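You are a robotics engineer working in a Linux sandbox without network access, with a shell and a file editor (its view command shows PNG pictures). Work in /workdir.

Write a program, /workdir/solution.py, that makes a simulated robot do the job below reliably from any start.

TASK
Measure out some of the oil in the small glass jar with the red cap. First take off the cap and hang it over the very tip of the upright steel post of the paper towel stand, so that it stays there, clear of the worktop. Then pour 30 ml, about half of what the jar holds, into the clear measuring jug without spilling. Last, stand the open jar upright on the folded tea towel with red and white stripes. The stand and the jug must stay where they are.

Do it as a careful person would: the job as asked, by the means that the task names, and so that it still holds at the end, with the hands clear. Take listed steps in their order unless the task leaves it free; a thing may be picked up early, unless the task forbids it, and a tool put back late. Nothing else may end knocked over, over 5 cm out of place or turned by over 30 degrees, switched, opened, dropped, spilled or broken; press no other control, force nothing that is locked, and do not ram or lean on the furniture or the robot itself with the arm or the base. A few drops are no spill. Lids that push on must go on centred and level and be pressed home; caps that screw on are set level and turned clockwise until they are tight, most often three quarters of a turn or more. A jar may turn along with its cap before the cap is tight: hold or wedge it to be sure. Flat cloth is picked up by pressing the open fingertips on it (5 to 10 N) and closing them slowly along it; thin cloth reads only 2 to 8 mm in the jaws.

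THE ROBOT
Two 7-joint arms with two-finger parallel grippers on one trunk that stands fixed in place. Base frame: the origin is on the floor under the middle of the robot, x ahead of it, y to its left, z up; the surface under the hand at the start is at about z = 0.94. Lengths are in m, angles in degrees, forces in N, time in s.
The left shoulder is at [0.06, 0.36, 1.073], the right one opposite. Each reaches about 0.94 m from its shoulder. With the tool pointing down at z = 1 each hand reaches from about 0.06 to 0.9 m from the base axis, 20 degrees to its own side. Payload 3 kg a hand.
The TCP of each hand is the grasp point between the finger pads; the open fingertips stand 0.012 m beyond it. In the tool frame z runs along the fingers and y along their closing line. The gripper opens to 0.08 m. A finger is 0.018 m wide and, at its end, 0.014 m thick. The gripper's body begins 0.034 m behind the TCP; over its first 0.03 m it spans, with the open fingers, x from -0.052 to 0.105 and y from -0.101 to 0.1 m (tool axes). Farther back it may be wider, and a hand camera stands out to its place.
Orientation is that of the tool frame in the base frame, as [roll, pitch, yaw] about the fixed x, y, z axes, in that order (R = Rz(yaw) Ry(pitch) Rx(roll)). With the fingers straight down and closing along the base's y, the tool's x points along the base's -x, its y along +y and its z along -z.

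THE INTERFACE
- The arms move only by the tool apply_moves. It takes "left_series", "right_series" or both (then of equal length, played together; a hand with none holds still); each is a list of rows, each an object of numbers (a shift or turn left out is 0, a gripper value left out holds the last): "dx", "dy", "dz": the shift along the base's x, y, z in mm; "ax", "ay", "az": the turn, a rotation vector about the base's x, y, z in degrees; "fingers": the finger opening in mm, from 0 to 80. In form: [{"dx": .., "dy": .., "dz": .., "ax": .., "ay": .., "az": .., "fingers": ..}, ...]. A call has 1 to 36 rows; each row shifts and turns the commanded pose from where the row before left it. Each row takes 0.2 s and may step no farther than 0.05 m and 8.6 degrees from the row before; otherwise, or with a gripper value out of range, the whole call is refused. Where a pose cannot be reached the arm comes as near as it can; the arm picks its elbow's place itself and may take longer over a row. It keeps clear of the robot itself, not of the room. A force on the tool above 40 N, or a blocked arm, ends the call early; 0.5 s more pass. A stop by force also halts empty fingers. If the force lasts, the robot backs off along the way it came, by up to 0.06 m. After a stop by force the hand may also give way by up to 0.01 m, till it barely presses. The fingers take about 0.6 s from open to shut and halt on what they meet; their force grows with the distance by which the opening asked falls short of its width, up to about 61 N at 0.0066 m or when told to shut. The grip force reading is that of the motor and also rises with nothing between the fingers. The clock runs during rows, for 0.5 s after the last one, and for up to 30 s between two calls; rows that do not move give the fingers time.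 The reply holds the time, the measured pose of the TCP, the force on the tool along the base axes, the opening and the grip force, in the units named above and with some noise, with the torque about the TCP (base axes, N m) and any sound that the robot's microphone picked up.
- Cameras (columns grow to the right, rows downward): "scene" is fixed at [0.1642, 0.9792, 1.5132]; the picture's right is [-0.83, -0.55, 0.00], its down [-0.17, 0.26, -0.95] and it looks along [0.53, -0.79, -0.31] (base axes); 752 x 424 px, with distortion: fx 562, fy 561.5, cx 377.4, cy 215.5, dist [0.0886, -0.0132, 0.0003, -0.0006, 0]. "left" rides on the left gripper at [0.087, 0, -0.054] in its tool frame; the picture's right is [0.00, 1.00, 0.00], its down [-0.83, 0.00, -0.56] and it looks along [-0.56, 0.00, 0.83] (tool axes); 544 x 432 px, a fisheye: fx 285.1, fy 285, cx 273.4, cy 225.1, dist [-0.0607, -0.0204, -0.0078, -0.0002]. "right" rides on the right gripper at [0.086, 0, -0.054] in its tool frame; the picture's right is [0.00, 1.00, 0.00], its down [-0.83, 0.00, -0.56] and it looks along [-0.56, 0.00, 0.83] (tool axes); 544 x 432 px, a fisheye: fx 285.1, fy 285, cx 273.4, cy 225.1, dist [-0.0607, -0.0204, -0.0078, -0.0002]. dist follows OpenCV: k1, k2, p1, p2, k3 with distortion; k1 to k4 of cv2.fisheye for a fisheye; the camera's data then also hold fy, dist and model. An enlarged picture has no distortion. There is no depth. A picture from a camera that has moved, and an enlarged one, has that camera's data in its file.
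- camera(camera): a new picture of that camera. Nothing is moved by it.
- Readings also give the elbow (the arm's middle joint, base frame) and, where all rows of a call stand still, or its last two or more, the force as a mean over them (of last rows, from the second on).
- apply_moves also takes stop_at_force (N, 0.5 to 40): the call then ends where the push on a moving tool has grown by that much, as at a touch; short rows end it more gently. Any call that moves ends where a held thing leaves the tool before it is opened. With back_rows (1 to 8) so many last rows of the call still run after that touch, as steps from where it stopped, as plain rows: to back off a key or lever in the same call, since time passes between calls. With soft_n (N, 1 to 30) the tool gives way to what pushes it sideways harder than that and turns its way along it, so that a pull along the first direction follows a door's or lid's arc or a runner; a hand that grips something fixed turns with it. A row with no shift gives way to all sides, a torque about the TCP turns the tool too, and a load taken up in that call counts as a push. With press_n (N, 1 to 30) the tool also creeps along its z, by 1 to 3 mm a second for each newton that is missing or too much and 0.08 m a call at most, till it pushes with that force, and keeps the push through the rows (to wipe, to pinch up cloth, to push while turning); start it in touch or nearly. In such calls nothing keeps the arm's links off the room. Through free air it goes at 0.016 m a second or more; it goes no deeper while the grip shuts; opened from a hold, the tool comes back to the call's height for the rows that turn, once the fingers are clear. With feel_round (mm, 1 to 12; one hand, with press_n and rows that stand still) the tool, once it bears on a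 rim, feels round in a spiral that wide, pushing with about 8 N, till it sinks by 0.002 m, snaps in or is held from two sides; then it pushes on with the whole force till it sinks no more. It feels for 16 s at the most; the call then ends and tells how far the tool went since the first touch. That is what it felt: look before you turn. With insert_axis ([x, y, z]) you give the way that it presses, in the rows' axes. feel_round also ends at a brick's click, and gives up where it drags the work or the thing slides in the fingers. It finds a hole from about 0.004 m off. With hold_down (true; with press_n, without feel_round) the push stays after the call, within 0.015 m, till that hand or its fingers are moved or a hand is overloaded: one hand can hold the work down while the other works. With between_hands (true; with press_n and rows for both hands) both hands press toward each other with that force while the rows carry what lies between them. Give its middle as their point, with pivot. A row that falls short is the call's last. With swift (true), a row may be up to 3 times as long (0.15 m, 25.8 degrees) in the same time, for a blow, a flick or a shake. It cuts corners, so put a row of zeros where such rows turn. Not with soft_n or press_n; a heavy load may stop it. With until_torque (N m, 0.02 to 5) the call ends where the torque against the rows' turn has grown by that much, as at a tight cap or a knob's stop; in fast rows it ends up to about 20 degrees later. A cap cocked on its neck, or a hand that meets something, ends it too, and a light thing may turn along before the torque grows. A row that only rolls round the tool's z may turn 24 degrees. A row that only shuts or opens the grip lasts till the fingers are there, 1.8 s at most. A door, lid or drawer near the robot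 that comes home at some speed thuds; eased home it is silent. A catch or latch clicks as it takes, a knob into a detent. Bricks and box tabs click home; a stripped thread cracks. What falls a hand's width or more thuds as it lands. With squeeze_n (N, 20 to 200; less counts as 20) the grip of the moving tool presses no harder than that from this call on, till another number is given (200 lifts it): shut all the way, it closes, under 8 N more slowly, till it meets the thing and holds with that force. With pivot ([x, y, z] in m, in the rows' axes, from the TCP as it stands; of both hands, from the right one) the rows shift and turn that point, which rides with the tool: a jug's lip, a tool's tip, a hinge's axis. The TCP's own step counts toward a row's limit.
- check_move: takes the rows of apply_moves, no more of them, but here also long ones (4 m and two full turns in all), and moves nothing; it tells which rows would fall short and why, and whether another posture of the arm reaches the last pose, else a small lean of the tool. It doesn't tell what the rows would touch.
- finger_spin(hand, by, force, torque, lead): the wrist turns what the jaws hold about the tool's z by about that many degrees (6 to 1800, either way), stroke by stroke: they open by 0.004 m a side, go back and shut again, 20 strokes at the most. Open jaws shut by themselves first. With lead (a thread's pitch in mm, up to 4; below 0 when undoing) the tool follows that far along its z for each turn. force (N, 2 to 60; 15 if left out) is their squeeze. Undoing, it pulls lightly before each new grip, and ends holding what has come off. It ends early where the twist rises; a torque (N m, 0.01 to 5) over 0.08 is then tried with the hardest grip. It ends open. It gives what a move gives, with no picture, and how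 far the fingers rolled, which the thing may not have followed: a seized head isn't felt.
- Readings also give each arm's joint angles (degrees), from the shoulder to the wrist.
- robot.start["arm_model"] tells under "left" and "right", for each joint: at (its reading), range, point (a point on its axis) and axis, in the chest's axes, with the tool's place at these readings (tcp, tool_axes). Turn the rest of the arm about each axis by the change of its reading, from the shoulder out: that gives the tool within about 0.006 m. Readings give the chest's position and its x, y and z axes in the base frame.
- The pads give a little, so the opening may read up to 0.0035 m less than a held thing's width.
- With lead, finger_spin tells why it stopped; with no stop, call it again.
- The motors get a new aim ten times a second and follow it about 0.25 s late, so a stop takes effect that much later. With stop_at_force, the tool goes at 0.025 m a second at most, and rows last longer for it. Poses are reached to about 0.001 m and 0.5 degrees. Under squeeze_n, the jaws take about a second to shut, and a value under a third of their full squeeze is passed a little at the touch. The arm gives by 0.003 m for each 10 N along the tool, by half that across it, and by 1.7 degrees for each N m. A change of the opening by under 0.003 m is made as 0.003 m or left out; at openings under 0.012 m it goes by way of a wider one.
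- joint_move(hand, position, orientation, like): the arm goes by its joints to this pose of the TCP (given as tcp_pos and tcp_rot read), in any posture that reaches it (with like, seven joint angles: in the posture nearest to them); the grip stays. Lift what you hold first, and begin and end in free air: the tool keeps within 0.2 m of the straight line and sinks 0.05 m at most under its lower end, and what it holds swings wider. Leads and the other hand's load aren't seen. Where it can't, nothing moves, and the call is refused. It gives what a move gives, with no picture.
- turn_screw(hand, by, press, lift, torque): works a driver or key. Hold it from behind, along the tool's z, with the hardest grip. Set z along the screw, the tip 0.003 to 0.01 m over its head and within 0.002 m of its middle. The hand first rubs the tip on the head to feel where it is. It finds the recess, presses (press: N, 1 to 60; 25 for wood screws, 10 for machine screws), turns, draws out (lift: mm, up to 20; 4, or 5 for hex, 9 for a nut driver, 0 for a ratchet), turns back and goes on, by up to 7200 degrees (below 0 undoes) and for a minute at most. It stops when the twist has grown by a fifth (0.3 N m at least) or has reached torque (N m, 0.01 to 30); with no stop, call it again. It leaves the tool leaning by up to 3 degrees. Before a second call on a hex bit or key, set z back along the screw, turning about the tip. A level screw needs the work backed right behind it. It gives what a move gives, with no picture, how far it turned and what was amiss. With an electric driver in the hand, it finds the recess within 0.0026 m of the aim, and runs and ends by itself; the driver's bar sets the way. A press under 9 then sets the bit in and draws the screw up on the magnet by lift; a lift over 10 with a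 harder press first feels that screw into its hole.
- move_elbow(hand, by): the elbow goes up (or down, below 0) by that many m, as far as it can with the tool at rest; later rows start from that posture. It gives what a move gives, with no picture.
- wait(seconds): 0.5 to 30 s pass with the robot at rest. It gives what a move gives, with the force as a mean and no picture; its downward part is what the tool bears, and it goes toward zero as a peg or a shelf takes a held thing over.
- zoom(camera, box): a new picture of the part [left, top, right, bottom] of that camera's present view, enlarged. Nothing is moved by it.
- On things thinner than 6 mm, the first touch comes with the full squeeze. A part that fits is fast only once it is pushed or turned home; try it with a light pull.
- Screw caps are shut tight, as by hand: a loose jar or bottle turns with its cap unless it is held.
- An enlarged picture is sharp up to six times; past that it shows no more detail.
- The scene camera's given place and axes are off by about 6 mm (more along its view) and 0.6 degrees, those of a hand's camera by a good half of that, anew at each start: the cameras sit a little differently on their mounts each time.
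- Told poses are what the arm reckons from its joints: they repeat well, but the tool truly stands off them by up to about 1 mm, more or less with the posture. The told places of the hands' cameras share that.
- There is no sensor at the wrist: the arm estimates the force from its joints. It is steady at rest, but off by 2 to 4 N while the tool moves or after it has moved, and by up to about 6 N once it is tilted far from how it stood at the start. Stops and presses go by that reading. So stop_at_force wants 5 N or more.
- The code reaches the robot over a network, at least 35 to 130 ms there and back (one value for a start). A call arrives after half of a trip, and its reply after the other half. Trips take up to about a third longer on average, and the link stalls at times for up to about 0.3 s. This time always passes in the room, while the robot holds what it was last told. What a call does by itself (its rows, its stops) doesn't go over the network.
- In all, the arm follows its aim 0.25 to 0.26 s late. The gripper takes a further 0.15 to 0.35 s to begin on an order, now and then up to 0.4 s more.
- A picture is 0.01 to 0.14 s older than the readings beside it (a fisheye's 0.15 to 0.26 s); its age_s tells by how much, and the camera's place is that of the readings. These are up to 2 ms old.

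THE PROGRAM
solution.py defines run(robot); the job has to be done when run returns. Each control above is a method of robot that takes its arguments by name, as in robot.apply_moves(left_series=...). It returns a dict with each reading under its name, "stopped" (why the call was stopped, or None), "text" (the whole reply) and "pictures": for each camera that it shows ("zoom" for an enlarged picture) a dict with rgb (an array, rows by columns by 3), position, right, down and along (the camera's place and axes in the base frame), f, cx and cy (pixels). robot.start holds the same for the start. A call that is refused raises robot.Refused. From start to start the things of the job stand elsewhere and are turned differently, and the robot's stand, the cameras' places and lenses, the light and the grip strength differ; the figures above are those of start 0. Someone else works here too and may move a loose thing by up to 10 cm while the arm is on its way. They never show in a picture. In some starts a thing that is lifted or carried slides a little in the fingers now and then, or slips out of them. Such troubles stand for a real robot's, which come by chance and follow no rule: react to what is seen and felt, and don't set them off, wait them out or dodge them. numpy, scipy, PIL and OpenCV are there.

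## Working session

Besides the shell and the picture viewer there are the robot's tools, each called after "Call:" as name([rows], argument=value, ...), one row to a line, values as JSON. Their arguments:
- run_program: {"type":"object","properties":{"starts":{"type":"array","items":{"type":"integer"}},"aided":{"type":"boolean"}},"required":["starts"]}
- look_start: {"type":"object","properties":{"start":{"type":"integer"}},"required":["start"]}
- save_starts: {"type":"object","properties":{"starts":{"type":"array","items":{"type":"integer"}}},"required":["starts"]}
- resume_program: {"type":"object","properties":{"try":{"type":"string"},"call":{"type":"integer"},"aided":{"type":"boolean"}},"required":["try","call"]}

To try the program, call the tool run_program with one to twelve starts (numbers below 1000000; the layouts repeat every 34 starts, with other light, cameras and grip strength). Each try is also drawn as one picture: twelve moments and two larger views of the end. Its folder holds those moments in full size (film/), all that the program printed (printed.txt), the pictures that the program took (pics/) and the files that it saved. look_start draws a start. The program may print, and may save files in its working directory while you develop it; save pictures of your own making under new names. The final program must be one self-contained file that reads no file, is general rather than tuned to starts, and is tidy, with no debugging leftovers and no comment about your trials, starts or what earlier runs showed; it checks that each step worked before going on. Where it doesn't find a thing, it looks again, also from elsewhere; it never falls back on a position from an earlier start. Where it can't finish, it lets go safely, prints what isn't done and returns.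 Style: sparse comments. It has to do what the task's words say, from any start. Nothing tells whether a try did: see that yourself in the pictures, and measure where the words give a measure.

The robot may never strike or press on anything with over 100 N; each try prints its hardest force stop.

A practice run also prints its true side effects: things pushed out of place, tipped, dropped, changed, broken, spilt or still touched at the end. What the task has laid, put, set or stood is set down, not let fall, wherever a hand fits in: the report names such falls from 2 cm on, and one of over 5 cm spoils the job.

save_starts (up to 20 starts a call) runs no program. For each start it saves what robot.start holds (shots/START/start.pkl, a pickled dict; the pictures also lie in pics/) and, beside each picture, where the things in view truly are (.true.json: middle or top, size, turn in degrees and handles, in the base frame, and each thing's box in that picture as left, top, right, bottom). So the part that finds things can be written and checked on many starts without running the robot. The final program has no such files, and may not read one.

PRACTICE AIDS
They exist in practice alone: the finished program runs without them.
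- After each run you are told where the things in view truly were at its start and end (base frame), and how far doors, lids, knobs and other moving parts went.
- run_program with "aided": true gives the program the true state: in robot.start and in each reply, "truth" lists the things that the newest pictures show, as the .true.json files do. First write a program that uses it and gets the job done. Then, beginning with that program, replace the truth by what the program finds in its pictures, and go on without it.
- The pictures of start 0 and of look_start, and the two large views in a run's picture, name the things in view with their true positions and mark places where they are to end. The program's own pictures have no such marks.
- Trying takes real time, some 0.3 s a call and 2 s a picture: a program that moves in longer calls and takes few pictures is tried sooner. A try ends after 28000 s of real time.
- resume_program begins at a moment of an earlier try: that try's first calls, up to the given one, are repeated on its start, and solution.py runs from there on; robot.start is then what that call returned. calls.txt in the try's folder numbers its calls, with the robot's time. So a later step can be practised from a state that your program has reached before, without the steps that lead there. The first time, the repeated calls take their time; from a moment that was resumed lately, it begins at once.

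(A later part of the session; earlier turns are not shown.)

Call:
run_program(starts=[103,104,105,106,107,108,109,110,111,112,113,114], aided=true)

```text
start 103: the program ran to its end; ended at 320 s after 161 calls; force stops 0; side effects: none; picture: runs/017_start103/film.png
truly, at the start (base frame, m): spice jar middle [0.429, -0.02, 0.991], turned -137.0 degrees; lid middle [0.429, -0.02, 1.037], turned -137.0 degrees; paper towel stand middle [0.688, -0.049, 1.097], turned 22.0 degrees; measuring jug middle [0.534, 0.252, 1.012], turned -65.0 degrees; folded tea towel middle [0.87, 0.252, 0.948], turned 4.0 degrees; drinking glass middle [0.447, -0.43, 1.022], turned 180.0 degrees
truly, at the end (base frame, m): spice jar middle [0.861, 0.257, 1.008], turned -98.0 degrees; lid middle [0.689, -0.049, 1.246], turned 122.0 degrees; paper towel stand middle [0.688, -0.049, 1.097], turned 22.0 degrees; measuring jug middle [0.534, 0.252, 1.012], turned -65.0 degrees; folded tea towel middle [0.871, 0.252, 0.948], turned 4.0 degrees
level 50.30
tilt 83.17
level 34.41
tilt 85.40
level 29.61
tilt 85.87
level 27.61
Poured 30.5 ml.
end 161 time 320.2

start 104: the program ran to its end; ended at 358 s after 179 calls; force stops 0; side effects: none; picture: runs/017_start104/film.png
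truly, at the start (base frame, m): spice jar middle [0.46, -0.099, 0.991], turned -14.0 degrees; lid middle [0.46, -0.099, 1.037], turned -14.0 degrees; paper towel stand middle [0.721, -0.168, 1.097], turned 82.0 degrees; measuring jug middle [0.475, 0.14, 1.012], turned 115.0 degrees; folded tea towel middle [0.847, 0.145, 0.948], turned 92.0 degrees
truly, at the end (base frame, m): spice jar middle [0.849, 0.139, 1.008], turned 165.0 degrees; lid middle [0.725, -0.168, 1.236], turned 95.0 degrees; paper towel stand middle [0.721, -0.168, 1.097], turned 82.0 degrees; measuring jug middle [0.475, 0.14, 1.012], turned 115.0 degrees; folded tea towel middle [0.847, 0.145, 0.948], turned 92.0 degrees
level 50.60
tilt 83.06
level 34.21
tilt 85.10
level 29.91
tilt 85.58
level 27.31
Poured 31.3 ml.
end 179 time 357.7

start 105: the program ran to its end; ended at 492 s after 263 calls; force stops 0; side effects: none; picture: runs/017_start105/film.png
truly, at the start (base frame, m): spice jar middle [0.533, -0.196, 0.991], turned -66.0 degrees; lid middle [0.533, -0.196, 1.037], turned -66.0 degrees; paper towel stand middle [0.805, -0.069, 1.097], turned 114.0 degrees; measuring jug middle [0.646, 0.171, 1.012], turned -87.0 degrees; folded tea towel middle [0.905, 0.173, 0.948], turned -179.0 degrees
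truly, at the end (base frame, m): spice jar middle [0.901, 0.175, 1.008], turned -118.0 degrees; lid middle [0.805, -0.069, 1.246], turned -79.0 degrees; paper towel stand middle [0.805, -0.069, 1.097], turned 114.0 degrees; measuring jug middle [0.646, 0.171, 1.012], turned -87.0 degrees; folded tea towel middle [0.906, 0.172, 0.948], turned -179.0 degrees
truly, parts that move: dishwasher program dial turns from 0 (shut) to 240 (open) degrees: 0 at the start, 0 to 0 on the way, 0 at the end
trouble at call 76 the cap slipped out of the fingers
level 49.90
tilt 83.32
level 32.31
tilt 84.93
level 26.81
Poured 31.1 ml.
end 262 time 491.6

start 106: the program ran to its end; ended at 439 s after 222 calls; force stops 1, the hardest at 40 N; side effects: none; picture: runs/017_start106/film.png
truly, at the start (base frame, m): spice jar middle [0.517, -0.116, 0.991], turned -54.0 degrees; lid middle [0.517, -0.116, 1.037], turned -54.0 degrees; paper towel stand middle [0.672, -0.192, 1.097], turned 106.0 degrees; measuring jug middle [0.571, 0.119, 1.012], turned 29.0 degrees; folded tea towel middle [0.9, 0.122, 0.948], turned -103.0 degrees
truly, at the end (base frame, m): spice jar middle [0.891, 0.134, 1.008], turned -166.0 degrees; lid middle [0.518, -0.118, 0.949], turned -126.0 degrees; paper towel stand middle [0.674, -0.197, 1.097], turned 108.0 degrees; measuring jug middle [0.571, 0.119, 1.012], turned 30.0 degrees; folded tea towel middle [0.9, 0.122, 0.948], turned -103.0 degrees
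trouble at call 96 the cap slipped out of the fingers
trouble at call 118 the fallen cap could not be gripped
trouble at call 147 the right hand cannot reach its work
trouble at call 148 the right hand cannot reach its work
Not done: hanging the cap on the post (the right hand cannot reach its work).
level 49.80
tilt 83.35
level 34.11
tilt 85.68
level 28.31
Poured 28.9 ml.
end 221 time 438.5

start 107: the program ran to its end; ended at 306 s after 164 calls; force stops 0; side effects: none; picture: runs/017_start107/film.png
truly, at the start (base frame, m): spice jar middle [0.483, -0.245, 0.991], turned 66.0 degrees; lid middle [0.483, -0.245, 1.037], turned 66.0 degrees; paper towel stand middle [0.662, 0.005, 1.097], turned 14.0 degrees; measuring jug middle [0.519, 0.245, 1.012], turned -175.0 degrees; folded tea towel middle [0.834, 0.254, 0.948], turned -178.0 degrees
truly, at the end (base frame, m): spice jar middle [0.825, 0.254, 1.008], turned -123.0 degrees; lid middle [0.661, 0.005, 1.246], turned 146.0 degrees; paper towel stand middle [0.662, 0.005, 1.097], turned 14.0 degrees; measuring jug middle [0.519, 0.245, 1.012], turned -175.0 degrees; folded tea towel middle [0.834, 0.254, 0.948], turned -178.0 degrees; drinking glass middle [0.447, -0.43, 1.022], turned 180.0 degrees
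level 50.60
tilt 83.06
level 35.51
tilt 85.58
level 28.91
Poured 29.2 ml.
end 164 time 305.7

start 108: the program ran to its end; ended at 193 s after 107 calls; force stops 0; side effects: none; picture: runs/017_start108/film.png
truly, at the start (base frame, m): spice jar middle [0.543, 0.214, 0.991], turned -39.0 degrees; lid middle [0.543, 0.214, 1.037], turned -39.0 degrees; paper towel stand middle [0.621, 0.501, 1.097], turned -154.0 degrees; measuring jug middle [0.306, 0.588, 1.012], turned 21.0 degrees; folded tea towel middle [0.532, 0.88, 0.948], turned 177.0 degrees
truly, at the end (base frame, m): spice jar middle [0.546, 0.213, 0.991], turned -135.0 degrees; lid middle [0.546, 0.213, 1.037], turned -135.0 degrees; paper towel stand middle [0.621, 0.501, 1.097], turned -154.0 degrees; measuring jug middle [0.306, 0.588, 1.012], turned 21.0 degrees; folded tea towel middle [0.532, 0.88, 0.948], turned 177.0 degrees; drinking glass middle [0.69, 0.083, 1.022], turned -135.0 degrees; drinking glass middle [0.754, 0.019, 1.023], turned -135.0 degrees; dish rack middle [0.848, 0.043, 1.004], turned -45.0 degrees; wine glass middle [0.821, -0.047, 1.043], turned -135.0 degrees
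truly, parts that move: dishwasher program dial turns from 0 (shut) to 240 (open) degrees: 0 at the start, 0 to 0 on the way, 0 at the end
trouble at call 18 the jar slipped out of the fingers
trouble at call 63 the cap could not be gripped
trouble at call 75 the cap could not be gripped
trouble at call 87 the cap could not be gripped
Not done: taking off the cap (the cap could not be gripped).
Not done: hanging up the cap, pouring the oil, standing the jar on the towel.
end 106 time 192.7

start 109: the program ran to its end; ended at 328 s after 176 calls; force stops 0; side effects: none; picture: runs/017_start109/film.png
truly, at the start (base frame, m): spice jar middle [0.483, -0.111, 0.991], turned 26.0 degrees; lid middle [0.483, -0.111, 1.037], turned 26.0 degrees; paper towel stand middle [0.839, -0.242, 1.097], turned 84.0 degrees; measuring jug middle [0.724, 0.116, 1.012], turned -170.0 degrees; folded tea towel middle [0.961, 0.327, 0.948], turned -150.0 degrees; drinking glass middle [0.547, -0.43, 1.022], turned 180.0 degrees
truly, at the end (base frame, m): spice jar middle [0.954, 0.314, 1.008], turned -67.0 degrees; lid middle [0.839, -0.242, 1.246], turned 158.0 degrees; paper towel stand middle [0.839, -0.242, 1.097], turned 84.0 degrees; measuring jug middle [0.724, 0.116, 1.012], turned -170.0 degrees; folded tea towel middle [0.962, 0.327, 0.948], turned -150.0 degrees
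level 50.40
tilt 83.13
level 35.21
tilt 85.62
level 29.01
Poured 28.8 ml.
end 176 time 327.8

start 110: the program ran to its end; ended at 339 s after 176 calls; force stops 0; side effects: none; picture: runs/017_start110/film.png
truly, at the start (base frame, m): spice jar middle [0.441, -0.089, 0.991], turned 45.0 degrees; lid middle [0.441, -0.089, 1.037], turned 45.0 degrees; paper towel stand middle [0.671, -0.161, 1.097], turned -81.0 degrees; measuring jug middle [0.632, 0.228, 1.012], turned -95.0 degrees; folded tea towel middle [0.859, 0.184, 0.948], turned 65.0 degrees
truly, at the end (base frame, m): spice jar middle [0.863, 0.184, 1.008], turned -143.0 degrees; lid middle [0.671, -0.162, 1.246], turned 133.0 degrees; paper towel stand middle [0.671, -0.161, 1.097], turned -81.0 degrees; measuring jug middle [0.632, 0.228, 1.012], turned -95.0 degrees; folded tea towel middle [0.859, 0.184, 0.948], turned 65.0 degrees
level 50.40
tilt 83.13
level 34.61
tilt 85.40
level 28.21
Poured 29.9 ml.
end 176 time 338.5

start 111: the program ran to its end; ended at 336 s after 168 calls; force stops 0; side effects: none; picture: runs/017_start111/film.png
truly, at the start (base frame, m): spice jar middle [0.642, -0.063, 0.991], turned -93.0 degrees; lid middle [0.642, -0.063, 1.037], turned -93.0 degrees; paper towel stand middle [0.813, -0.215, 1.097], turned -46.0 degrees; measuring jug middle [0.665, 0.217, 1.012], turned 12.0 degrees; folded tea towel middle [0.963, 0.245, 0.948], turned -20.0 degrees; drinking glass middle [0.547, -0.43, 1.022], turned 180.0 degrees
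truly, at the end (base frame, m): spice jar middle [0.94, 0.25, 1.008], turned -112.0 degrees; lid middle [0.812, -0.215, 1.246], turned 56.0 degrees; paper towel stand middle [0.813, -0.215, 1.097], turned -46.0 degrees; measuring jug middle [0.665, 0.217, 1.012], turned 12.0 degrees; folded tea towel middle [0.963, 0.245, 0.948], turned -20.0 degrees
level 50.00
tilt 83.28
level 33.11
tilt 85.14
level 28.01
Poured 29.6 ml.
end 168 time 336.3

start 112: the program ran to its end; ended at 306 s after 158 calls; force stops 0; side effects: none; picture: runs/017_start112/film.png
truly, at the start (base frame, m): spice jar middle [0.397, 0.062, 0.991], turned -115.0 degrees; lid middle [0.397, 0.062, 1.037], turned -115.0 degrees; paper towel stand middle [0.616, 0.0, 1.097], turned 101.0 degrees; measuring jug middle [0.59, 0.268, 1.012], turned -161.0 degrees; folded tea towel middle [0.844, 0.297, 0.948], turned -29.0 degrees
truly, at the end (base frame, m): spice jar middle [0.842, 0.302, 1.008], turned -125.0 degrees; lid middle [0.616, -0.001, 1.246], turned 168.0 degrees; paper towel stand middle [0.616, 0.0, 1.097], turned 101.0 degrees; measuring jug middle [0.59, 0.268, 1.012], turned -161.0 degrees; folded tea towel middle [0.844, 0.297, 0.948], turned -29.0 degrees; drinking glass middle [0.497, -0.38, 1.022], turned 180.0 degrees
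level 49.80
tilt 83.35
level 33.21
tilt 85.35
level 27.01
Poured 30.7 ml.
trouble at call 133 the left hand was stopped: the pose was not reached
end 158 time 305.8

start 113: the program ran to its end; ended at 147 s after 81 calls; force stops 0; side effects: spice tipped; spice was dropped, not set down; picture: runs/017_start113/film.png
truly, at the start (base frame, m): spice jar middle [0.389, -0.003, 0.991], turned -121.0 degrees; lid middle [0.389, -0.003, 1.037], turned -121.0 degrees; paper towel stand middle [0.8, -0.186, 1.097], turned -149.0 degrees; measuring jug middle [0.585, 0.212, 1.012], turned 101.0 degrees; folded tea towel middle [0.829, 0.25, 0.948], turned 47.0 degrees; drinking glass middle [0.497, -0.43, 1.022], turned 180.0 degrees
truly, at the end (base frame, m): spice jar middle [0.343, -0.033, 0.023], turned 12.0 degrees; lid middle [0.352, -0.078, 0.023], turned 12.0 degrees; paper towel stand middle [0.8, -0.186, 1.097], turned -149.0 degrees; measuring jug middle [0.585, 0.212, 1.012], turned 101.0 degrees; folded tea towel middle [0.829, 0.25, 0.948], turned 47.0 degrees; drinking glass middle [0.497, -0.43, 1.022], turned 180.0 degrees; drinking glass middle [0.497, -0.52, 1.023], turned 180.0 degrees; wine glass middle [0.497, -0.614, 1.043], turned 180.0 degrees
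trouble at call 17 the jar slipped out of the fingers
trouble at call 43 the right hand cannot reach its work
trouble at call 56 the right hand cannot reach its work
trouble at call 73 the right hand cannot reach its work
Not done: taking off the cap (the right hand cannot reach its work).
Not done: hanging up the cap, pouring the oil, standing the jar on the towel.
end 80 time 146.8

start 114: the program ran to its end; ended at 313 s after 172 calls; force stops 0; side effects: none; picture: runs/017_start114/film.png
truly, at the start (base frame, m): spice jar middle [0.556, -0.006, 0.991], turned -117.0 degrees; lid middle [0.556, -0.006, 1.037], turned -117.0 degrees; paper towel stand middle [0.733, -0.202, 1.097], turned -51.0 degrees; measuring jug middle [0.653, 0.139, 1.012], turned -21.0 degrees; folded tea towel middle [0.899, 0.334, 0.948], turned 16.0 degrees
truly, at the end (base frame, m): spice jar middle [0.891, 0.324, 1.008], turned -78.0 degrees; paper towel stand middle [0.733, -0.202, 1.097], turned -51.0 degrees; measuring jug middle [0.653, 0.139, 1.012], turned -21.0 degrees; folded tea towel middle [0.899, 0.334, 0.948], turned 16.0 degrees; drinking glass middle [0.547, -0.43, 1.022], turned 180.0 degrees
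level 50.00
tilt 83.28
level 32.21
tilt 84.81
level 28.21
Poured 29.3 ml.
end 172 time 313.2
```

```bash
cd /workdir && cut -c1-230 runs/017_start113/dev.txt | head -130
```

```text
      find_island (([0.3524, 0.0409, 0.0] yaw-0) 0.7902) (15.0s)
      find_stand ([0.8012, -0.1933, 1.254] 0.9158) (6.0s)
      find_jug ([0.586, 0.1921, 1.085] 0.1659) (17.2s)
1 attempt/prepare/survey/look_over/reach joint 10.0 left [0.5065, 0.2167, 1.3256] F [0.0, -0.2, 0.2] w 0.0801 0.0801  dq 4
3   PIC attempt/prepare/survey/look_over left {} TRUE foot [0.389, -0.003, 0.9395] 0 -121.0 cap [0.389, -0.003, 1.046] 0
      find_jug ([0.5855, 0.1922, 1.085] 0.2481) (14.7s)
      find_handle [[-0.1045, 0.9945, 0.0], [-0.1736, 0.9848, 0.0]] (0.0s)
      find_towel (([0.8284, 0.2441, 0.954] yaw44) 0.8939999938011169) (0.5s)
      find_cap (([0.3893, -0.0078, 1.035] [0.0, 0.0, 1.0]) 0.9861) (4.2s)
4 attempt/open_jar/pick_jar/park/reach joint 21.6 left [0.42, 0.3897, 1.373] F [1.0, 1.4, 1.0] w 0.0801 0.0801  dq 0
5 attempt/open_jar/pick_jar/grip_from_above/reach joint 26.0 right [0.3892, -0.0086, 1.1159] F [0.0, 0.5, -0.2] w 0.0801 0.0801  dq 1
7   PIC attempt/open_jar/pick_jar/grip_from_above/centre_cap/see_cap right {} TRUE foot [0.389, -0.003, 0.9395] 0 -121.0 cap [0.389, -0.003, 1.046] 0
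      fit_cap ([0.3928, -0.0078, 1.0482] 0.9112) (1.7s)
8 attempt/open_jar/pick_jar/grip_from_above/centre_cap/slide apply 34.0 right [0.3892, -0.0075, 1.1163] F [1.3, -0.2, -0.7] w 0.0801 0.0801  
10   PIC attempt/open_jar/pick_jar/grip_from_above/centre_cap/see_cap right {} TRUE foot [0.389, -0.003, 0.9395] 0 -121.0 cap [0.389, -0.003, 1.046] 0
      fit_cap ([0.3924, -0.0012, 1.0502] 0.9896) (1.5s)
11 attempt/open_jar/pick_jar/grip_from_above/approach/slide apply 38.0 right [0.3891, -0.0048, 1.0759] F [-0.2, 0.2, 0.2] w 0.0801 0.0801  
12 attempt/open_jar/pick_jar/grip_from_above/approach/feel apply 40.6 right [0.3893, -0.0045, 1.036] F [-0.5, -0.3, 0.0] w 0.0801 0.0801  
14   PIC attempt/open_jar/pick_jar/grip_from_above/see_cap right {} TRUE foot [0.389, -0.003, 0.9395] 0 -121.0 cap [0.389, -0.003, 1.046] 0
      fit_cap ([0.3893, -0.0037, 1.046] 0.8208) (0.0s)
15 attempt/open_jar/pick_jar/grip_from_above/shut_on/grip apply 43.9 right [0.3893, -0.0044, 1.0361] F [-1.0, -0.8, -0.4] w 0.0801 0.0381  
16 attempt/open_jar/pick_jar/shift/slide apply 46.0 right [0.3894, -0.0042, 1.0565] F [-0.5, 1.8, -1.7] w 0.0801 0.0381  
17 attempt/open_jar/pick_jar/shift/slide apply_moves RAISED the jar slipped out of the fingers 49.8 [0.4199, 0.3899, 1.3729] [0.3895, -0.0041, 1.1081]
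DRAW BACK the jar slipped out of the fingers
18 attempt/draw_back/draw_back/grip apply 51.2 left [0.4199, 0.3899, 1.3729] F [-1.2, 1.8, 0.2] w 0.0801 0.0  
19 attempt/draw_back/draw_back/back_off/shift/slide apply 52.5 left [0.3986, 0.4029, 1.416] F [1.2, 3.3, 0.6] w 0.0801 0.0  
20 attempt/draw_back/draw_back/park/reach joint 53.5 left [0.4201, 0.3902, 1.373] F [1.0, 1.2, 0.3] w 0.0801 0.0  dq 0
21 attempt/draw_back/draw_back/grip apply 55.7 right [0.3895, -0.0042, 1.1081] F [-0.6, 0.8, -0.8] w 0.0801 0.0798  
22 attempt/draw_back/draw_back/back_off/shift/slide apply 57.0 right [0.3893, -0.0044, 1.1587] F [-1.1, -0.2, -0.4] w 0.0801 0.0798  
23 attempt/draw_back/draw_back/park/reach joint 58.7 right [0.4196, -0.3914, 1.3729] F [0.3, -0.5, -1.2] w 0.0801 0.0798  dq 0
24 attempt/draw_back/draw_back/park/reach/slide apply 59.4 right [0.4206, -0.3886, 1.3722] F [-0.1, 0.1, -1.5] w 0.0801 0.0798  
25 attempt/open_jar/pick_jar/find_jar/search/look_over/reach joint 61.8 right [0.3286, -0.0702, 1.3259] F [-0.1, -0.1, -1.2] w 0.0801 0.0798  dq 0
27   PIC attempt/open_jar/pick_jar/find_jar/search/look_over right {} TRUE foot [0.343, -0.033, -0.0285] 90 12.0 cap [0.352, -0.078, 0.032] 90
      find_cap (([0.8243, 0.1369, 0.963] [-0.96, 0.28, 0.0]) 0.4737) (0.6s)
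28 attempt/open_jar/pick_jar/find_jar/search/look_over/reach joint 65.3 right [0.3859, -0.0951, 1.3264] F [-1.4, 1.4, -0.1] w 0.0801 0.0798  dq 1
30   PIC attempt/open_jar/pick_jar/find_jar/search/look_over right {} TRUE foot [0.343, -0.033, -0.0285] 90 12.0 cap [0.352, -0.078, 0.032] 90
      find_cap (([0.8262, 0.1356, 0.963] [-0.9608, 0.2773, 0.0]) 0.4515) (1.0s)
      find_cap (([0.713, 0.2353, 0.963] [-0.9778, 0.2097, 0.0]) 0.4235) (0.5s)
31 attempt/open_jar/pick_jar/find_jar/search/look_over/reach joint 70.6 right [0.3454, -0.0524, 1.3263] F [-1.4, -0.2, -0.4] w 0.0801 0.0798  dq 1
32 attempt/open_jar/pick_jar/find_jar/search/look_over/reach joint 72.4 right [0.3002, -0.0156, 1.3258] F [0.1, -0.1, 0.2] w 0.0801 0.0798  dq 1
34   PIC attempt/open_jar/pick_jar/find_jar/search/look_over right {} TRUE foot [0.343, -0.033, -0.0285] 90 12.0 cap [0.352, -0.078, 0.032] 90
      find_cap (([0.8238, 0.1383, 0.963] [0.9242, -0.382, 0.0]) 0.4443) (1.5s)
      find_cap (([0.8221, 0.1415, 0.963] [0.8806, -0.4738, 0.0]) 0.5198) (0.5s)
35 attempt/open_jar/pick_jar/find_jar/search/look_over/reach joint 77.4 right [0.3464, 0.1666, 1.3258] F [0.6, -0.9, 0.0] w 0.0801 0.0798  dq 1
37   PIC attempt/open_jar/pick_jar/find_jar/search/look_over right {} TRUE foot [0.343, -0.033, -0.0285] 90 12.0 cap [0.352, -0.078, 0.032] 90
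      find_cap (([0.8247, 0.1402, 0.963] [0.8751, -0.484, 0.0]) 0.4286) (2.0s)
      find_cap (([0.7731, 0.3286, 0.963] [-0.8635, 0.5043, 0.0]) 0.5951) (0.6s)
      find_lie [0.994, -0.1095, 0.0] (0.0s)
38 attempt/open_jar/pick_jar/find_jar/search/look_over/reach joint 82.9 right [0.4665, 0.0575, 1.3706] F [1.6, -0.4, -0.4] w 0.0801 0.0798  dq 1
40   PIC attempt/open_jar/pick_jar/find_jar/search/look_over right {} TRUE foot [0.343, -0.033, -0.0285] 90 12.0 cap [0.352, -0.078, 0.032] 90
      find_cap (([0.7443, 0.2146, 0.963] [-0.8519, 0.5236, 0.0]) 0.4343) (0.6s)
41 attempt/open_jar/pick_jar/find_jar/search/look_over/reach joint 86.5 right [0.5771, -0.0183, 1.3711] F [0.0, -0.1, -0.5] w 0.0801 0.0798  dq 2
43   PIC attempt/open_jar/pick_jar/find_jar/search/look_over right {} TRUE foot [0.343, -0.033, -0.0285] 90 12.0 cap [0.352, -0.078, 0.032] 90
      find_cap (([0.7128, 0.2451, 0.963] [-0.9674, 0.2533, 0.0]) 0.3933) (0.9s)
      find_cap (([0.7181, 0.2409, 0.963] [0.579, 0.8153, 0.0]) 0.5904) (0.5s)
      find_lie [0.7359, 0.6771, 0.0] (0.0s)
DRAW BACK the right hand cannot reach its work
44 attempt/draw_back/draw_back/grip apply 91.8 left [0.4203, 0.3899, 1.373] F [-0.1, 0.5, 1.6] w 0.0801 0.0798  
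45 attempt/draw_back/draw_back/back_off/shift/slide apply 93.2 left [0.3984, 0.4029, 1.4165] F [-0.6, 0.6, 1.0] w 0.0801 0.0798  
46 attempt/draw_back/draw_back/park/reach joint 94.2 left [0.4196, 0.39, 1.3732] F [0.1, 1.8, -0.2] w 0.0801 0.0798  dq 0
47 attempt/draw_back/draw_back/grip apply 95.5 right [0.5767, -0.0181, 1.3711] F [0.2, -0.1, -0.4] w 0.0801 0.0798  
48 attempt/draw_back/draw_back/back_off/shift/slide apply 96.9 right [0.5675, -0.0388, 1.4157] F [1.6, -1.1, -0.6] w 0.0801 0.0798  
49 attempt/draw_back/draw_back/park/reach joint 99.1 right [0.4198, -0.3908, 1.3724] F [-0.5, 0.8, -1.1] w 0.0801 0.0798  dq 1
50 attempt/open_jar/pick_jar/find_jar/search/look_over/reach joint 101.0 right [0.5515, -0.1707, 1.417] F [-1.3, -1.0, 0.0] w 0.0801 0.0798  dq 1
51 attempt/open_jar/pick_jar/find_jar/search/look_over/reach joint 102.8 right [0.5632, 0.0994, 1.3501] F [0.8, -1.2, -0.2] w 0.0801 0.0798  dq 2
53   PIC attempt/open_jar/pick_jar/find_jar/search/look_over right {} TRUE foot [0.343, -0.033, -0.0285] 90 12.0 cap [0.352, -0.078, 0.032] 90
      find_cap (([0.735, 0.2302, 0.963] [0.7226, 0.6912, 0.0]) 0.5722) (0.6s)
      find_lie [0.4737, 0.8807, 0.0] (0.0s)
54 attempt/open_jar/pick_jar/find_jar/search/look_over/reach joint 105.9 right [0.5479, 0.0529, 1.35] F [0.0, -0.1, -0.5] w 0.0801 0.0798  dq 3
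56   PIC attempt/open_jar/pick_jar/find_jar/search/look_over right {} TRUE foot [0.343, -0.033, -0.0285] 90 12.0 cap [0.352, -0.078, 0.032] 90
      find_cap (([0.7312, 0.2308, 0.963] [0.6994, 0.7147, 0.0]) 0.5526) (0.5s)
      find_lie [0.5355, 0.8445, 0.0] (0.0s)
DRAW BACK the right hand cannot reach its work
57 attempt/draw_back/draw_back/grip apply 110.5 left [0.4202, 0.3898, 1.3727] F [0.2, -0.1, 1.2] w 0.0801 0.0798  
58 attempt/draw_back/draw_back/back_off/shift/slide apply 111.9 left [0.3991, 0.4032, 1.4161] F [-0.2, 1.5, -0.6] w 0.0801 0.0798  
59 attempt/draw_back/draw_back/park/reach joint 112.9 left [0.4201, 0.3902, 1.3728] F [-0.2, 1.1, 0.5] w 0.0801 0.0798  dq 0
60 attempt/draw_back/draw_back/grip apply 114.2 right [0.5479, 0.0529, 1.3501] F [0.3, -0.6, -0.8] w 0.0801 0.0798  
61 attempt/draw_back/draw_back/back_off/shift/slide apply 115.6 right [0.5376, 0.0449, 1.3983] F [-0.2, -0.7, -0.3] w 0.0801 0.0798  
62 attempt/draw_back/draw_back/park/reach joint 118.1 right [0.5231, -0.1882, 1.4298] F [-0.6, -0.6, -1.0] w 0.0801 0.0798  dq 2
63 attempt/draw_back/draw_back/park/reach joint 119.8 right [0.4198, -0.3897, 1.3723] F [0.9, 0.0, -1.5] w 0.0801 0.0798  dq 0
64 attempt/open_jar/pick_jar/find_jar/search/look_over/reach joint 121.7 right [0.5513, -0.1675, 1.4202] F [-0.3, -1.0, -1.9] w 0.0801 0.0798  dq 2
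65 attempt/open_jar/pick_jar/find_jar/search/look_over/reach joint 124.3 right [0.5718, 0.0929, 1.3511] F [0.5, 0.9, 0.1] w 0.0801 0.0798  dq 0
67   PIC attempt/open_jar/pick_jar/find_jar/search/look_over right {} TRUE foot [0.343, -0.033, -0.0285] 90 12.0 cap [0.352, -0.078, 0.032] 90
      find_cap (([0.7303, 0.2342, 0.963] [0.6854, 0.7282, 0.0]) 0.5711) (0.6s)
      find_lie [0.8931, 0.4499, 0.0] (0.0s)
68 attempt/open_jar/pick_jar/find_jar/search/look_over/reach joint 128.3 right [0.5314, 0.0684, 1.3501] F [0.2, -0.5, -1.4] w 0.0801 0.0798  dq 0
70   PIC attempt/open_jar/pick_jar/find_jar/search/look_over right {} TRUE foot [0.343, -0.033, -0.0285] 90 12.0 cap [0.352, -0.078, 0.032] 90
      find_cap (([0.7377, 0.2243, 0.963] [0.7273, 0.6864, 0.0]) 0.5215) (0.5s)
71 attempt/open_jar/pick_jar/find_jar/search/look_over/reach joint 131.5 right [0.5924, 0.0209, 1.3502] F [-0.1, -0.5, 0.1] w 0.0801 0.0798  dq 1
73   PIC attempt/open_jar/pick_jar/find_jar/search/look_over right {} TRUE foot [0.343, -0.033, -0.0285] 90 12.0 cap [0.352, -0.078, 0.032] 90
      find_cap (([0.7179, 0.243, 0.963] [0.6157, 0.788, 0.0]) 0.5071) (1.3s)
      find_cap (([0.7183, 0.2434, 0.963] [0.5958, 0.8032, 0.0]) 0.6528) (0.6s)
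      find_lie [0.7017, 0.7124, 0.0] (0.0s)
DRAW BACK the right hand cannot reach its work
74 attempt/draw_back/draw_back/grip apply 137.6 left [0.4203, 0.3901, 1.3732] F [0.9, 0.8, 0.8] w 0.0801 0.0798  
75 attempt/draw_back/draw_back/back_off/shift/slide apply 138.9 left [0.3985, 0.4025, 1.4162] F [0.0, -0.1, 0.4] w 0.0801 0.0798  
76 attempt/draw_back/draw_back/park/reach joint 139.9 left [0.4203, 0.3901, 1.3728] F [-0.8, 2.7, -0.6] w 0.0801 0.0798  dq 0
77 attempt/draw_back/draw_back/grip apply 141.2 right [0.5926, 0.0212, 1.3497] F [0.1, 0.2, -0.5] w 0.0801 0.0798  
78 attempt/draw_back/draw_back/back_off/shift/slide apply 142.6 right [0.5872, 0.0094, 1.3985] F [0.4, 1.2, -0.8] w 0.0801 0.0798  
79 attempt/draw_back/draw_back/park/reach joint 144.8 right [0.5473, -0.1983, 1.445] F [-0.4, 0.2, -0.4] w 0.0801 0.0798  dq 3
80 attempt/draw_back/draw_back/park/reach joint 146.8 right [0.4196, -0.3904, 1.3726] F [1.0, 0.5, -2.0] w 0.0801 0.0798  dq 0
```

View /workdir/runs/017_start113/film.png

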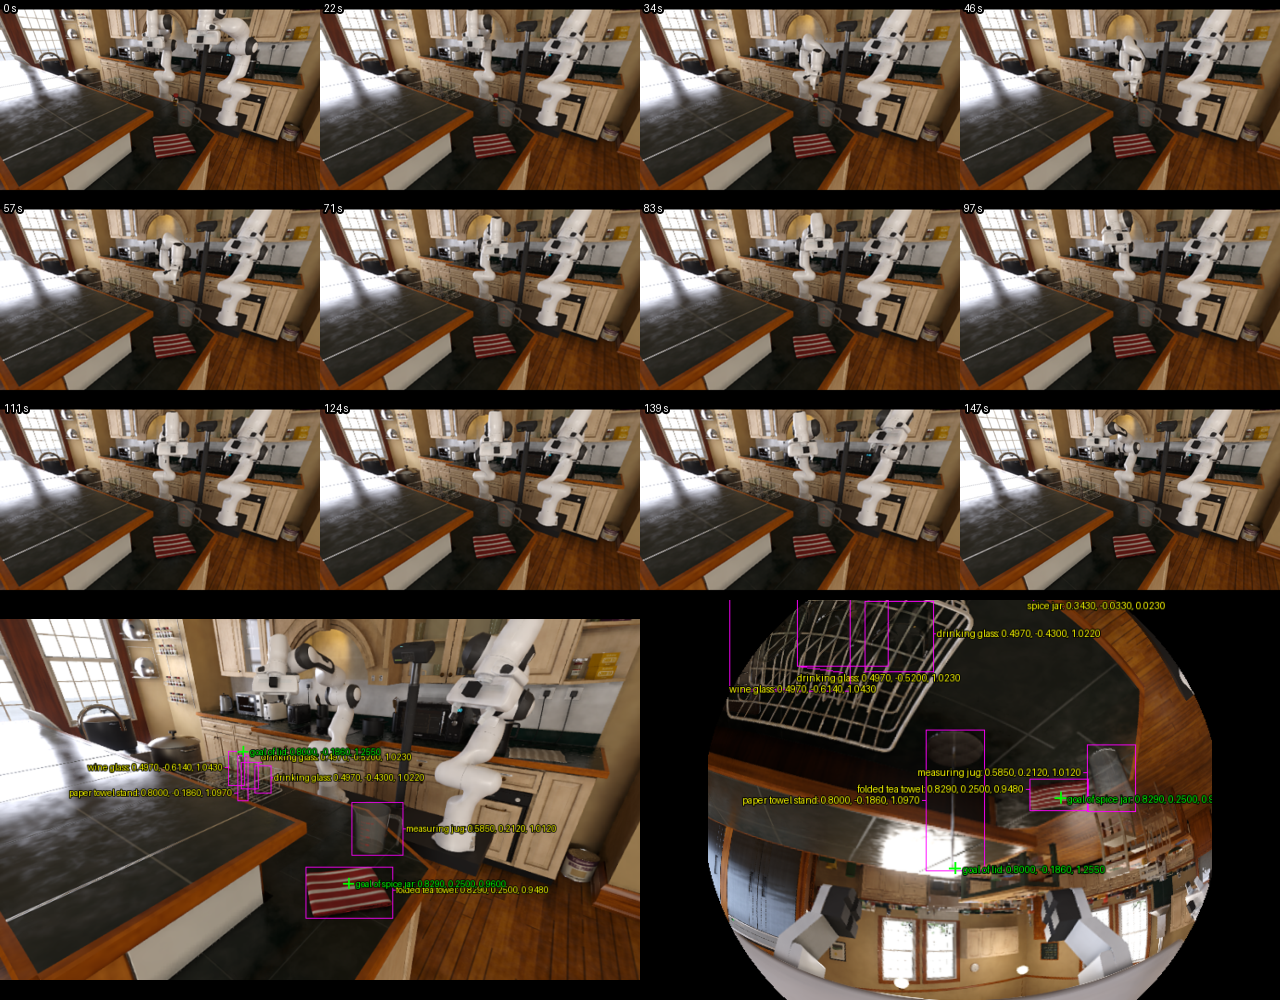

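```bash
cd /workdir && cut -c1-230 runs/017_start108/dev.txt | sed -n '18,125p'
```

```text
12 attempt/open_jar/pick_jar/grip_from_above/approach/slide apply 41.9 left [0.5439, 0.2138, 1.0757] F [1.8, 1.4, 1.1] w 0.0799 0.0799  
13 attempt/open_jar/pick_jar/grip_from_above/approach/feel apply 44.6 left [0.5437, 0.2136, 1.0366] F [1.6, 2.8, 0.8] w 0.0799 0.0799  
15   PIC attempt/open_jar/pick_jar/grip_from_above/see_cap left {} TRUE foot [0.543, 0.214, 0.9395] 0 -39.0 cap [0.543, 0.214, 1.046] 0
      fit_cap ([0.5439, 0.2128, 1.046] 0.8212) (0.0s)
16 attempt/open_jar/pick_jar/grip_from_above/shut_on/grip apply 47.9 left [0.5436, 0.2136, 1.0367] F [1.4, 2.7, 0.8] w 0.0387 0.0799  
17 attempt/open_jar/pick_jar/shift/slide apply 50.1 left [0.5436, 0.2141, 1.0567] F [3.0, 2.7, -2.7] w 0.0387 0.0799  
18 attempt/open_jar/pick_jar/shift/slide apply_moves RAISED the jar slipped out of the fingers 54.1 [0.5432, 0.2139, 1.1166] [0.4198, -0.3898, 1.3731]
DRAW BACK the jar slipped out of the fingers
19 attempt/draw_back/draw_back/grip apply 56.2 left [0.5432, 0.2139, 1.1166] F [3.2, 1.0, 0.0] w 0.0799 0.0799  
20 attempt/draw_back/draw_back/back_off/shift/slide apply 57.6 left [0.5433, 0.214, 1.1668] F [1.7, 1.0, -0.8] w 0.0799 0.0799  
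21 attempt/draw_back/draw_back/park/reach joint 59.5 left [0.4194, 0.3903, 1.373] F [1.6, -0.9, 0.2] w 0.0799 0.0799  dq 0
22 attempt/draw_back/draw_back/grip apply 60.9 right [0.4198, -0.3899, 1.3731] F [-0.6, -0.6, 0.5] w 0.0799 0.0799  
23 attempt/draw_back/draw_back/back_off/shift/slide apply 62.2 right [0.3982, -0.4022, 1.416] F [0.3, 1.0, -0.4] w 0.0799 0.0799  
24 attempt/draw_back/draw_back/park/reach joint 63.2 right [0.4196, -0.3901, 1.373] F [0.9, -0.2, -0.4] w 0.0799 0.0799  dq 0
25 attempt/open_jar/pick_jar/find_jar/search/look_over/reach joint 64.8 left [0.4567, 0.2393, 1.3261] F [0.8, 1.5, 0.9] w 0.0799 0.0799  dq 1
27   PIC attempt/open_jar/pick_jar/find_jar/search/look_over left {} TRUE foot [0.617, 0.221, 0.9115] 90 -85.0 cap [0.663, 0.225, 0.972] 90
      find_cap (([0.6631, 0.2246, 0.963] [-0.8962, 0.4436, 0.0]) 0.7143) (0.6s)
      find_lie [0.9992, -0.0407, 0.0] (0.0s)
28 attempt/open_jar/pick_jar/find_jar/search/look_over/reach joint 67.9 left [0.5365, 0.2469, 1.3255] F [0.3, 1.9, 0.5] w 0.0799 0.0799  dq 1
30   PIC attempt/open_jar/pick_jar/find_jar/search/look_over left {} TRUE foot [0.617, 0.221, 0.9115] 90 -85.0 cap [0.663, 0.225, 0.972] 90
      find_cap (([0.667, 0.2247, 0.963] [0.9878, 0.1557, 0.0]) 0.7054) (0.6s)
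      find_lie [0.9987, 0.0516, 0.0] (0.0s)
31 attempt/open_jar/pick_jar/pick_lying_jar/take_fallen/reach joint 72.5 left [0.558, 0.2685, 1.2162] F [2.9, 0.3, -0.2] w 0.0799 0.0799  dq 1
32 attempt/open_jar/pick_jar/pick_lying_jar/take_fallen/reach joint 74.4 left [0.5216, 0.2668, 1.1026] F [2.1, -0.4, -0.6] w 0.0799 0.0799  dq 1
33 attempt/open_jar/pick_jar/pick_lying_jar/take_fallen/reach joint 75.8 left [0.5496, 0.2187, 1.0312] F [2.9, -0.8, -0.4] w 0.0799 0.0799  dq 2
34 attempt/open_jar/pick_jar/pick_lying_jar/take_fallen/approach/slide apply 77.2 left [0.5709, 0.2199, 0.9966] F [1.4, 1.0, -0.4] w 0.0799 0.0799  
35 attempt/open_jar/pick_jar/pick_lying_jar/take_fallen/approach/feel apply 79.9 left [0.5919, 0.221, 0.9628] F [2.4, -0.7, 0.4] w 0.0799 0.0799  
36 attempt/open_jar/pick_jar/pick_lying_jar/take_fallen/grip apply 81.7 left [0.5919, 0.2211, 0.9628] F [2.6, -0.4, 0.4] w 0.0445 0.0799  
37 attempt/open_jar/pick_jar/pick_lying_jar/take_fallen/shift/slide apply 84.6 left [0.5914, 0.2208, 1.0428] F [2.0, -0.3, -2.9] w 0.0445 0.0799  
38 attempt/open_jar/take_by_cap/pass_jar/back_off/shift/slide apply 86.0 right [0.3983, -0.4028, 1.4159] F [-0.4, 0.4, -1.1] w 0.0445 0.0799  
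39 attempt/open_jar/take_by_cap/pass_jar/show_jar/reach joint 88.2 left [0.51, 0.2298, 1.0917] F [2.0, 3.1, -2.2] w 0.0445 0.0799  dq 1
40 attempt/open_jar/take_by_cap/pass_jar/show_jar/reach joint 90.3 left [0.4248, 0.1334, 1.0764] F [1.4, 2.3, -4.5] w 0.0445 0.0799  dq 1
41 attempt/open_jar/take_by_cap/pass_jar/show_jar/reach joint 92.2 left [0.3814, 0.0477, 1.1493] F [0.0, 1.2, -2.8] w 0.0445 0.0799  dq 1
42 attempt/open_jar/take_by_cap/pass_jar/show_jar/reach joint 94.0 left [0.4002, 0.0422, 1.2587] F [-0.8, -1.9, -3.1] w 0.0445 0.0799  dq 0
43 attempt/open_jar/take_by_cap/pass_jar/show_jar/slide apply 95.3 left [0.4003, -0.0001, 1.285] F [-0.8, -1.6, -3.0] w 0.0445 0.0799  
44 attempt/open_jar/take_by_cap/pass_jar/stand_by/reach joint 97.1 right [0.4036, -0.2166, 1.3329] F [-0.9, -1.4, -0.4] w 0.0445 0.0799  dq 0
45 attempt/open_jar/take_by_cap/pass_jar/stand_by/reach joint 98.8 right [0.4003, -0.1201, 1.2842] F [-0.9, -1.0, 0.8] w 0.0445 0.0799  dq 1
47   PIC attempt/open_jar/take_by_cap/pass_jar/sight_jar right {'left': [0.3998, 0.0004, 1.2649]} TRUE foot [0.4, -0.001, 1.2595] 1 -135.0 cap [0.401, -0.002, 1.366] 1
      fit_ring ([0.3988, 0.0005, 1.2864] 0.2891) (0.0s)
48   PIC attempt/open_jar/take_by_cap/pass_jar/sight_jar right {'left': [0.3998, 0.0004, 1.2649]} TRUE foot [0.4, -0.001, 1.2595] 1 -135.0 cap [0.401, -0.002, 1.366] 1
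      fit_ring ([0.3989, 0.0005, 1.2861] 0.2699) (0.0s)
49 attempt/open_jar/take_by_cap/pass_jar/take_jar/approach/slide apply 102.0 right [0.4, -0.037, 1.3168] F [-1.0, -2.6, 0.2] w 0.0445 0.0799  
50 attempt/open_jar/take_by_cap/pass_jar/take_jar/approach/feel apply 104.8 right [0.4004, 0.0025, 1.3172] F [-1.7, -1.9, 1.2] w 0.0445 0.0799  
51 attempt/open_jar/take_by_cap/pass_jar/take_jar/shut_on/grip apply 106.7 right [0.4001, 0.002, 1.3171] F [-1.5, -1.6, 1.9] w 0.0445 0.0445  
52 attempt/open_jar/take_by_cap/pass_jar/take_jar/let_go/grip apply 108.5 left [0.4, 0.0002, 1.2847] F [-1.0, -1.2, -0.6] w 0.0799 0.0445  
53 attempt/open_jar/take_by_cap/pass_jar/back_off/shift/slide apply 110.4 left [0.4003, 0.0761, 1.2372] F [-1.1, -1.3, -1.0] w 0.0799 0.0445  
54 attempt/open_jar/take_by_cap/grip_cap/back_off/shift/slide apply 111.6 left [0.4004, 0.1097, 1.2157] F [-1.6, -2.3, -1.3] w 0.0799 0.0445  
55 attempt/open_jar/take_by_cap/grip_cap/reach joint 113.4 left [0.3361, 0.0998, 1.3856] F [1.3, 1.4, -0.8] w 0.0799 0.0445  dq 1
56 attempt/open_jar/take_by_cap/grip_cap/reach joint 115.3 left [0.2988, 0.0412, 1.4018] F [1.0, 2.8, -0.7] w 0.0799 0.0445  dq 2
57 attempt/open_jar/take_by_cap/grip_cap/reach joint 117.2 left [0.3347, 0.0616, 1.494] F [0.8, 0.7, 0.7] w 0.0799 0.0445  dq 3
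58 attempt/open_jar/take_by_cap/grip_cap/reach joint 118.4 left [0.4003, 0.0008, 1.4054] F [1.7, 1.0, -0.5] w 0.0799 0.0445  dq 2
60   PIC attempt/open_jar/take_by_cap/grip_cap/see_cap left {'right': [0.4, 0.0006, 1.2645]} TRUE foot [0.4, -0.002, 1.2595] 1 -135.0 cap [0.401, -0.002, 1.366] 1
      fit_cap ([0.4011, -0.0023, 1.3656] 0.9444) (0.5s)
61 attempt/open_jar/take_by_cap/grip_cap/approach/slide apply 120.7 left [0.4011, -0.0016, 1.3957] F [1.7, 2.0, -0.2] w 0.0799 0.0445  
62 attempt/open_jar/take_by_cap/grip_cap/approach/feel apply 122.8 left [0.4009, -0.0024, 1.3774] F [2.8, 3.7, 1.1] w 0.0799 0.0445 stopped in row 8 (left hand): the force on the tool changed by as much as was asked (hand on the o
63 attempt/open_jar/take_by_cap/grip_cap/approach/back_off/shift/slide apply 124.0 left [0.4013, -0.002, 1.4172] F [3.2, 0.9, 0.5] w 0.0799 0.0445  
DRAW BACK the cap could not be gripped
64 attempt/draw_back/draw_back/grip apply 125.3 left [0.4013, -0.0019, 1.4173] F [3.3, 1.0, 0.5] w 0.0799 0.0445  
65 attempt/draw_back/draw_back/back_off/shift/slide apply 126.8 left [0.4008, -0.001, 1.4576] F [3.4, 2.7, -0.5] w 0.0799 0.0445  
66 attempt/draw_back/draw_back/park/reach joint 129.0 left [0.4587, 0.163, 1.4738] F [0.4, -0.8, 0.3] w 0.0799 0.0445  dq 1
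67 attempt/draw_back/draw_back/park/reach joint 131.1 left [0.4197, 0.3902, 1.3731] F [1.1, -1.2, -0.1] w 0.0799 0.0445  dq 0
68 attempt/open_jar/take_by_cap/grip_cap/back_off/shift/slide apply 132.5 left [0.4025, 0.4003, 1.407] F [2.3, -0.9, -1.7] w 0.0799 0.0445  
69 attempt/open_jar/take_by_cap/grip_cap/reach joint 134.2 left [0.4452, 0.202, 1.4282] F [2.4, 0.0, 0.8] w 0.0799 0.0445  dq 1
70 attempt/open_jar/take_by_cap/grip_cap/reach joint 135.9 left [0.3995, 0.0006, 1.4032] F [1.5, 1.7, -1.0] w 0.0799 0.0445  dq 2
72   PIC attempt/open_jar/take_by_cap/grip_cap/see_cap left {'right': [0.3999, 0.0013, 1.2621]} TRUE foot [0.4, -0.001, 1.2565] 1 -135.0 cap [0.4, -0.002, 1.363] 1
      fit_cap ([0.4009, -0.0021, 1.3631] 0.9505) (0.4s)
73 attempt/open_jar/take_by_cap/grip_cap/approach/slide apply 138.2 left [0.4005, -0.0015, 1.393] F [1.6, 2.6, -0.5] w 0.0799 0.0445  
74 attempt/open_jar/take_by_cap/grip_cap/approach/feel apply 140.5 left [0.4009, -0.0015, 1.3738] F [2.3, 2.7, 0.8] w 0.0799 0.0445 stopped in row 9 (left hand): the force on the tool changed by as much as was asked (hand on the o
75 attempt/open_jar/take_by_cap/grip_cap/approach/back_off/shift/slide apply 141.7 left [0.4008, -0.0019, 1.4136] F [1.6, 1.4, 0.4] w 0.0799 0.0445  
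DRAW BACK the cap could not be gripped
76 attempt/draw_back/draw_back/grip apply 143.0 left [0.4007, -0.0018, 1.4135] F [1.6, 1.4, 0.4] w 0.0799 0.0445  
77 attempt/draw_back/draw_back/back_off/shift/slide apply 144.5 left [0.4002, -0.0011, 1.4585] F [1.9, 1.0, 1.8] w 0.0799 0.0445  
78 attempt/draw_back/draw_back/park/reach joint 146.7 left [0.4595, 0.1678, 1.474] F [1.6, -0.7, -0.4] w 0.0799 0.0445  dq 0
79 attempt/draw_back/draw_back/park/reach joint 148.8 left [0.4195, 0.39, 1.3734] F [2.7, 0.0, -2.0] w 0.0799 0.0445  dq 0
80 attempt/open_jar/take_by_cap/grip_cap/back_off/shift/slide apply 150.2 left [0.402, 0.4001, 1.4077] F [2.6, -0.7, -2.2] w 0.0799 0.0445  
81 attempt/open_jar/take_by_cap/grip_cap/reach joint 151.9 left [0.446, 0.2038, 1.4254] F [2.7, 2.0, -0.9] w 0.0799 0.0445  dq 1
82 attempt/open_jar/take_by_cap/grip_cap/reach joint 153.7 left [0.3999, 0.002, 1.3997] F [2.8, 1.2, 0.8] w 0.0799 0.0445  dq 3
84   PIC attempt/open_jar/take_by_cap/grip_cap/see_cap left {'right': [0.4002, 0.002, 1.2587]} TRUE foot [0.4, -0.001, 1.2535] 2 -135.0 cap [0.4, -0.003, 1.36] 2
      fit_cap ([0.4008, -0.0025, 1.3598] 0.9455) (0.5s)
85 attempt/open_jar/take_by_cap/grip_cap/approach/slide apply 156.0 left [0.4001, -0.0028, 1.3897] F [2.5, 2.3, 1.4] w 0.0799 0.0445  
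86 attempt/open_jar/take_by_cap/grip_cap/approach/feel apply 158.3 left [0.4006, -0.0032, 1.3705] F [1.3, 2.0, 1.9] w 0.0799 0.0445 stopped in row 9 (left hand): the force on the tool changed by as much as was asked (hand on the o
87 attempt/open_jar/take_by_cap/grip_cap/approach/back_off/shift/slide apply 159.6 left [0.4006, -0.0022, 1.41] F [2.7, 0.7, -0.3] w 0.0799 0.0445  
DRAW BACK the cap could not be gripped
88 attempt/draw_back/draw_back/grip apply 161.0 left [0.4006, -0.0022, 1.4101] F [2.7, 0.7, -0.2] w 0.0799 0.0445  
89 attempt/draw_back/draw_back/back_off/shift/slide apply 163.0 left [0.3993, -0.0017, 1.4588] F [2.0, 1.1, 0.2] w 0.0799 0.0445  
90 attempt/draw_back/draw_back/park/reach joint 165.2 left [0.4423, 0.146, 1.4806] F [1.2, -0.4, -0.5] w 0.0799 0.0445  dq 2
91 attempt/draw_back/draw_back/park/reach joint 167.3 left [0.4198, 0.3907, 1.3728] F [2.2, -0.3, 0.2] w 0.0799 0.0445  dq 1
92 attempt/put_jar_back/take_neck/show_jar/slide apply 168.1 right [0.4004, 0.001, 1.3172] F [-2.4, -2.0, 1.7] w 0.0799 0.0445  
93 attempt/put_jar_back/take_neck/reach joint 169.6 left [0.3996, 0.0335, 1.4249] F [3.0, 1.0, -0.1] w 0.0799 0.0445  dq 0
95   PIC attempt/put_jar_back/take_neck/sight_jar left {'right': [0.4003, -0.0003, 1.2643]} TRUE foot [0.401, -0.002, 1.2595] 1 -135.0 cap [0.401, -0.003, 1.366] 1
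      fit_ring ([0.4014, 0.0001, 1.2599] 0.4733) (0.0s)
96   PIC attempt/put_jar_back/take_neck/sight_jar left {'right': [0.4003, -0.0003, 1.2643]} TRUE foot [0.401, -0.002, 1.2595] 1 -135.0 cap [0.401, -0.003, 1.366] 1
      fit_ring ([0.4015, 0.0001, 1.2601] 0.2602) (0.0s)
97 attempt/put_jar_back/take_neck/take_jar/approach/slide apply 172.0 left [0.4002, 0.0187, 1.3962] F [2.1, 1.4, 1.6] w 0.0799 0.0445  
98 attempt/put_jar_back/take_neck/take_jar/approach/feel apply 174.8 left [0.4005, -0.0013, 1.3617] F [1.7, 1.2, -0.8] w 0.0799 0.0445  
99 attempt/put_jar_back/take_neck/take_jar/shut_on/grip apply 176.7 left [0.4005, -0.0012, 1.3617] F [1.5, 1.1, -0.8] w 0.0374 0.0445  
100 attempt/put_jar_back/take_neck/take_jar/let_go/grip apply 178.5 right [0.4006, 0.0014, 1.3164] F [-0.8, -2.1, 0.7] w 0.0374 0.0799  
101 attempt/put_jar_back/take_neck/back_off/shift/slide apply 181.0 right [0.4005, -0.1183, 1.3166] F [-2.6, -2.5, 0.2] w 0.0374 0.0799  
102 attempt/put_jar_back/set_down/carry_over/reach joint 183.6 left [0.5466, 0.214, 1.1072] F [0.2, 1.1, 0.2] w 0.0374 0.0799  dq 1
103 attempt/put_jar_back/set_down/touch_down/slide apply 184.8 left [0.5465, 0.2136, 1.0676] F [1.7, 2.1, 0.3] w 0.0374 0.0799  
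104 attempt/put_jar_back/set_down/touch_down/feel apply 188.7 left [0.5461, 0.2136, 1.0429] F [1.6, 1.9, 0.4] w 0.0374 0.0799 stopped in row 17 (left hand): the force on the tool changed by as much as was asked; the commanded pose
105 attempt/put_jar_back/set_down/let_go/grip apply 191.2 left [0.5464, 0.2145, 1.0419] F [1.4, 1.4, 0.4] w 0.0799 0.0799  
106 attempt/put_jar_back/set_down/back_off/shift/slide apply 192.7 left [0.5463, 0.2444, 1.0939] F [1.2, 1.7, -0.2] w 0.0799 0.0799  
```

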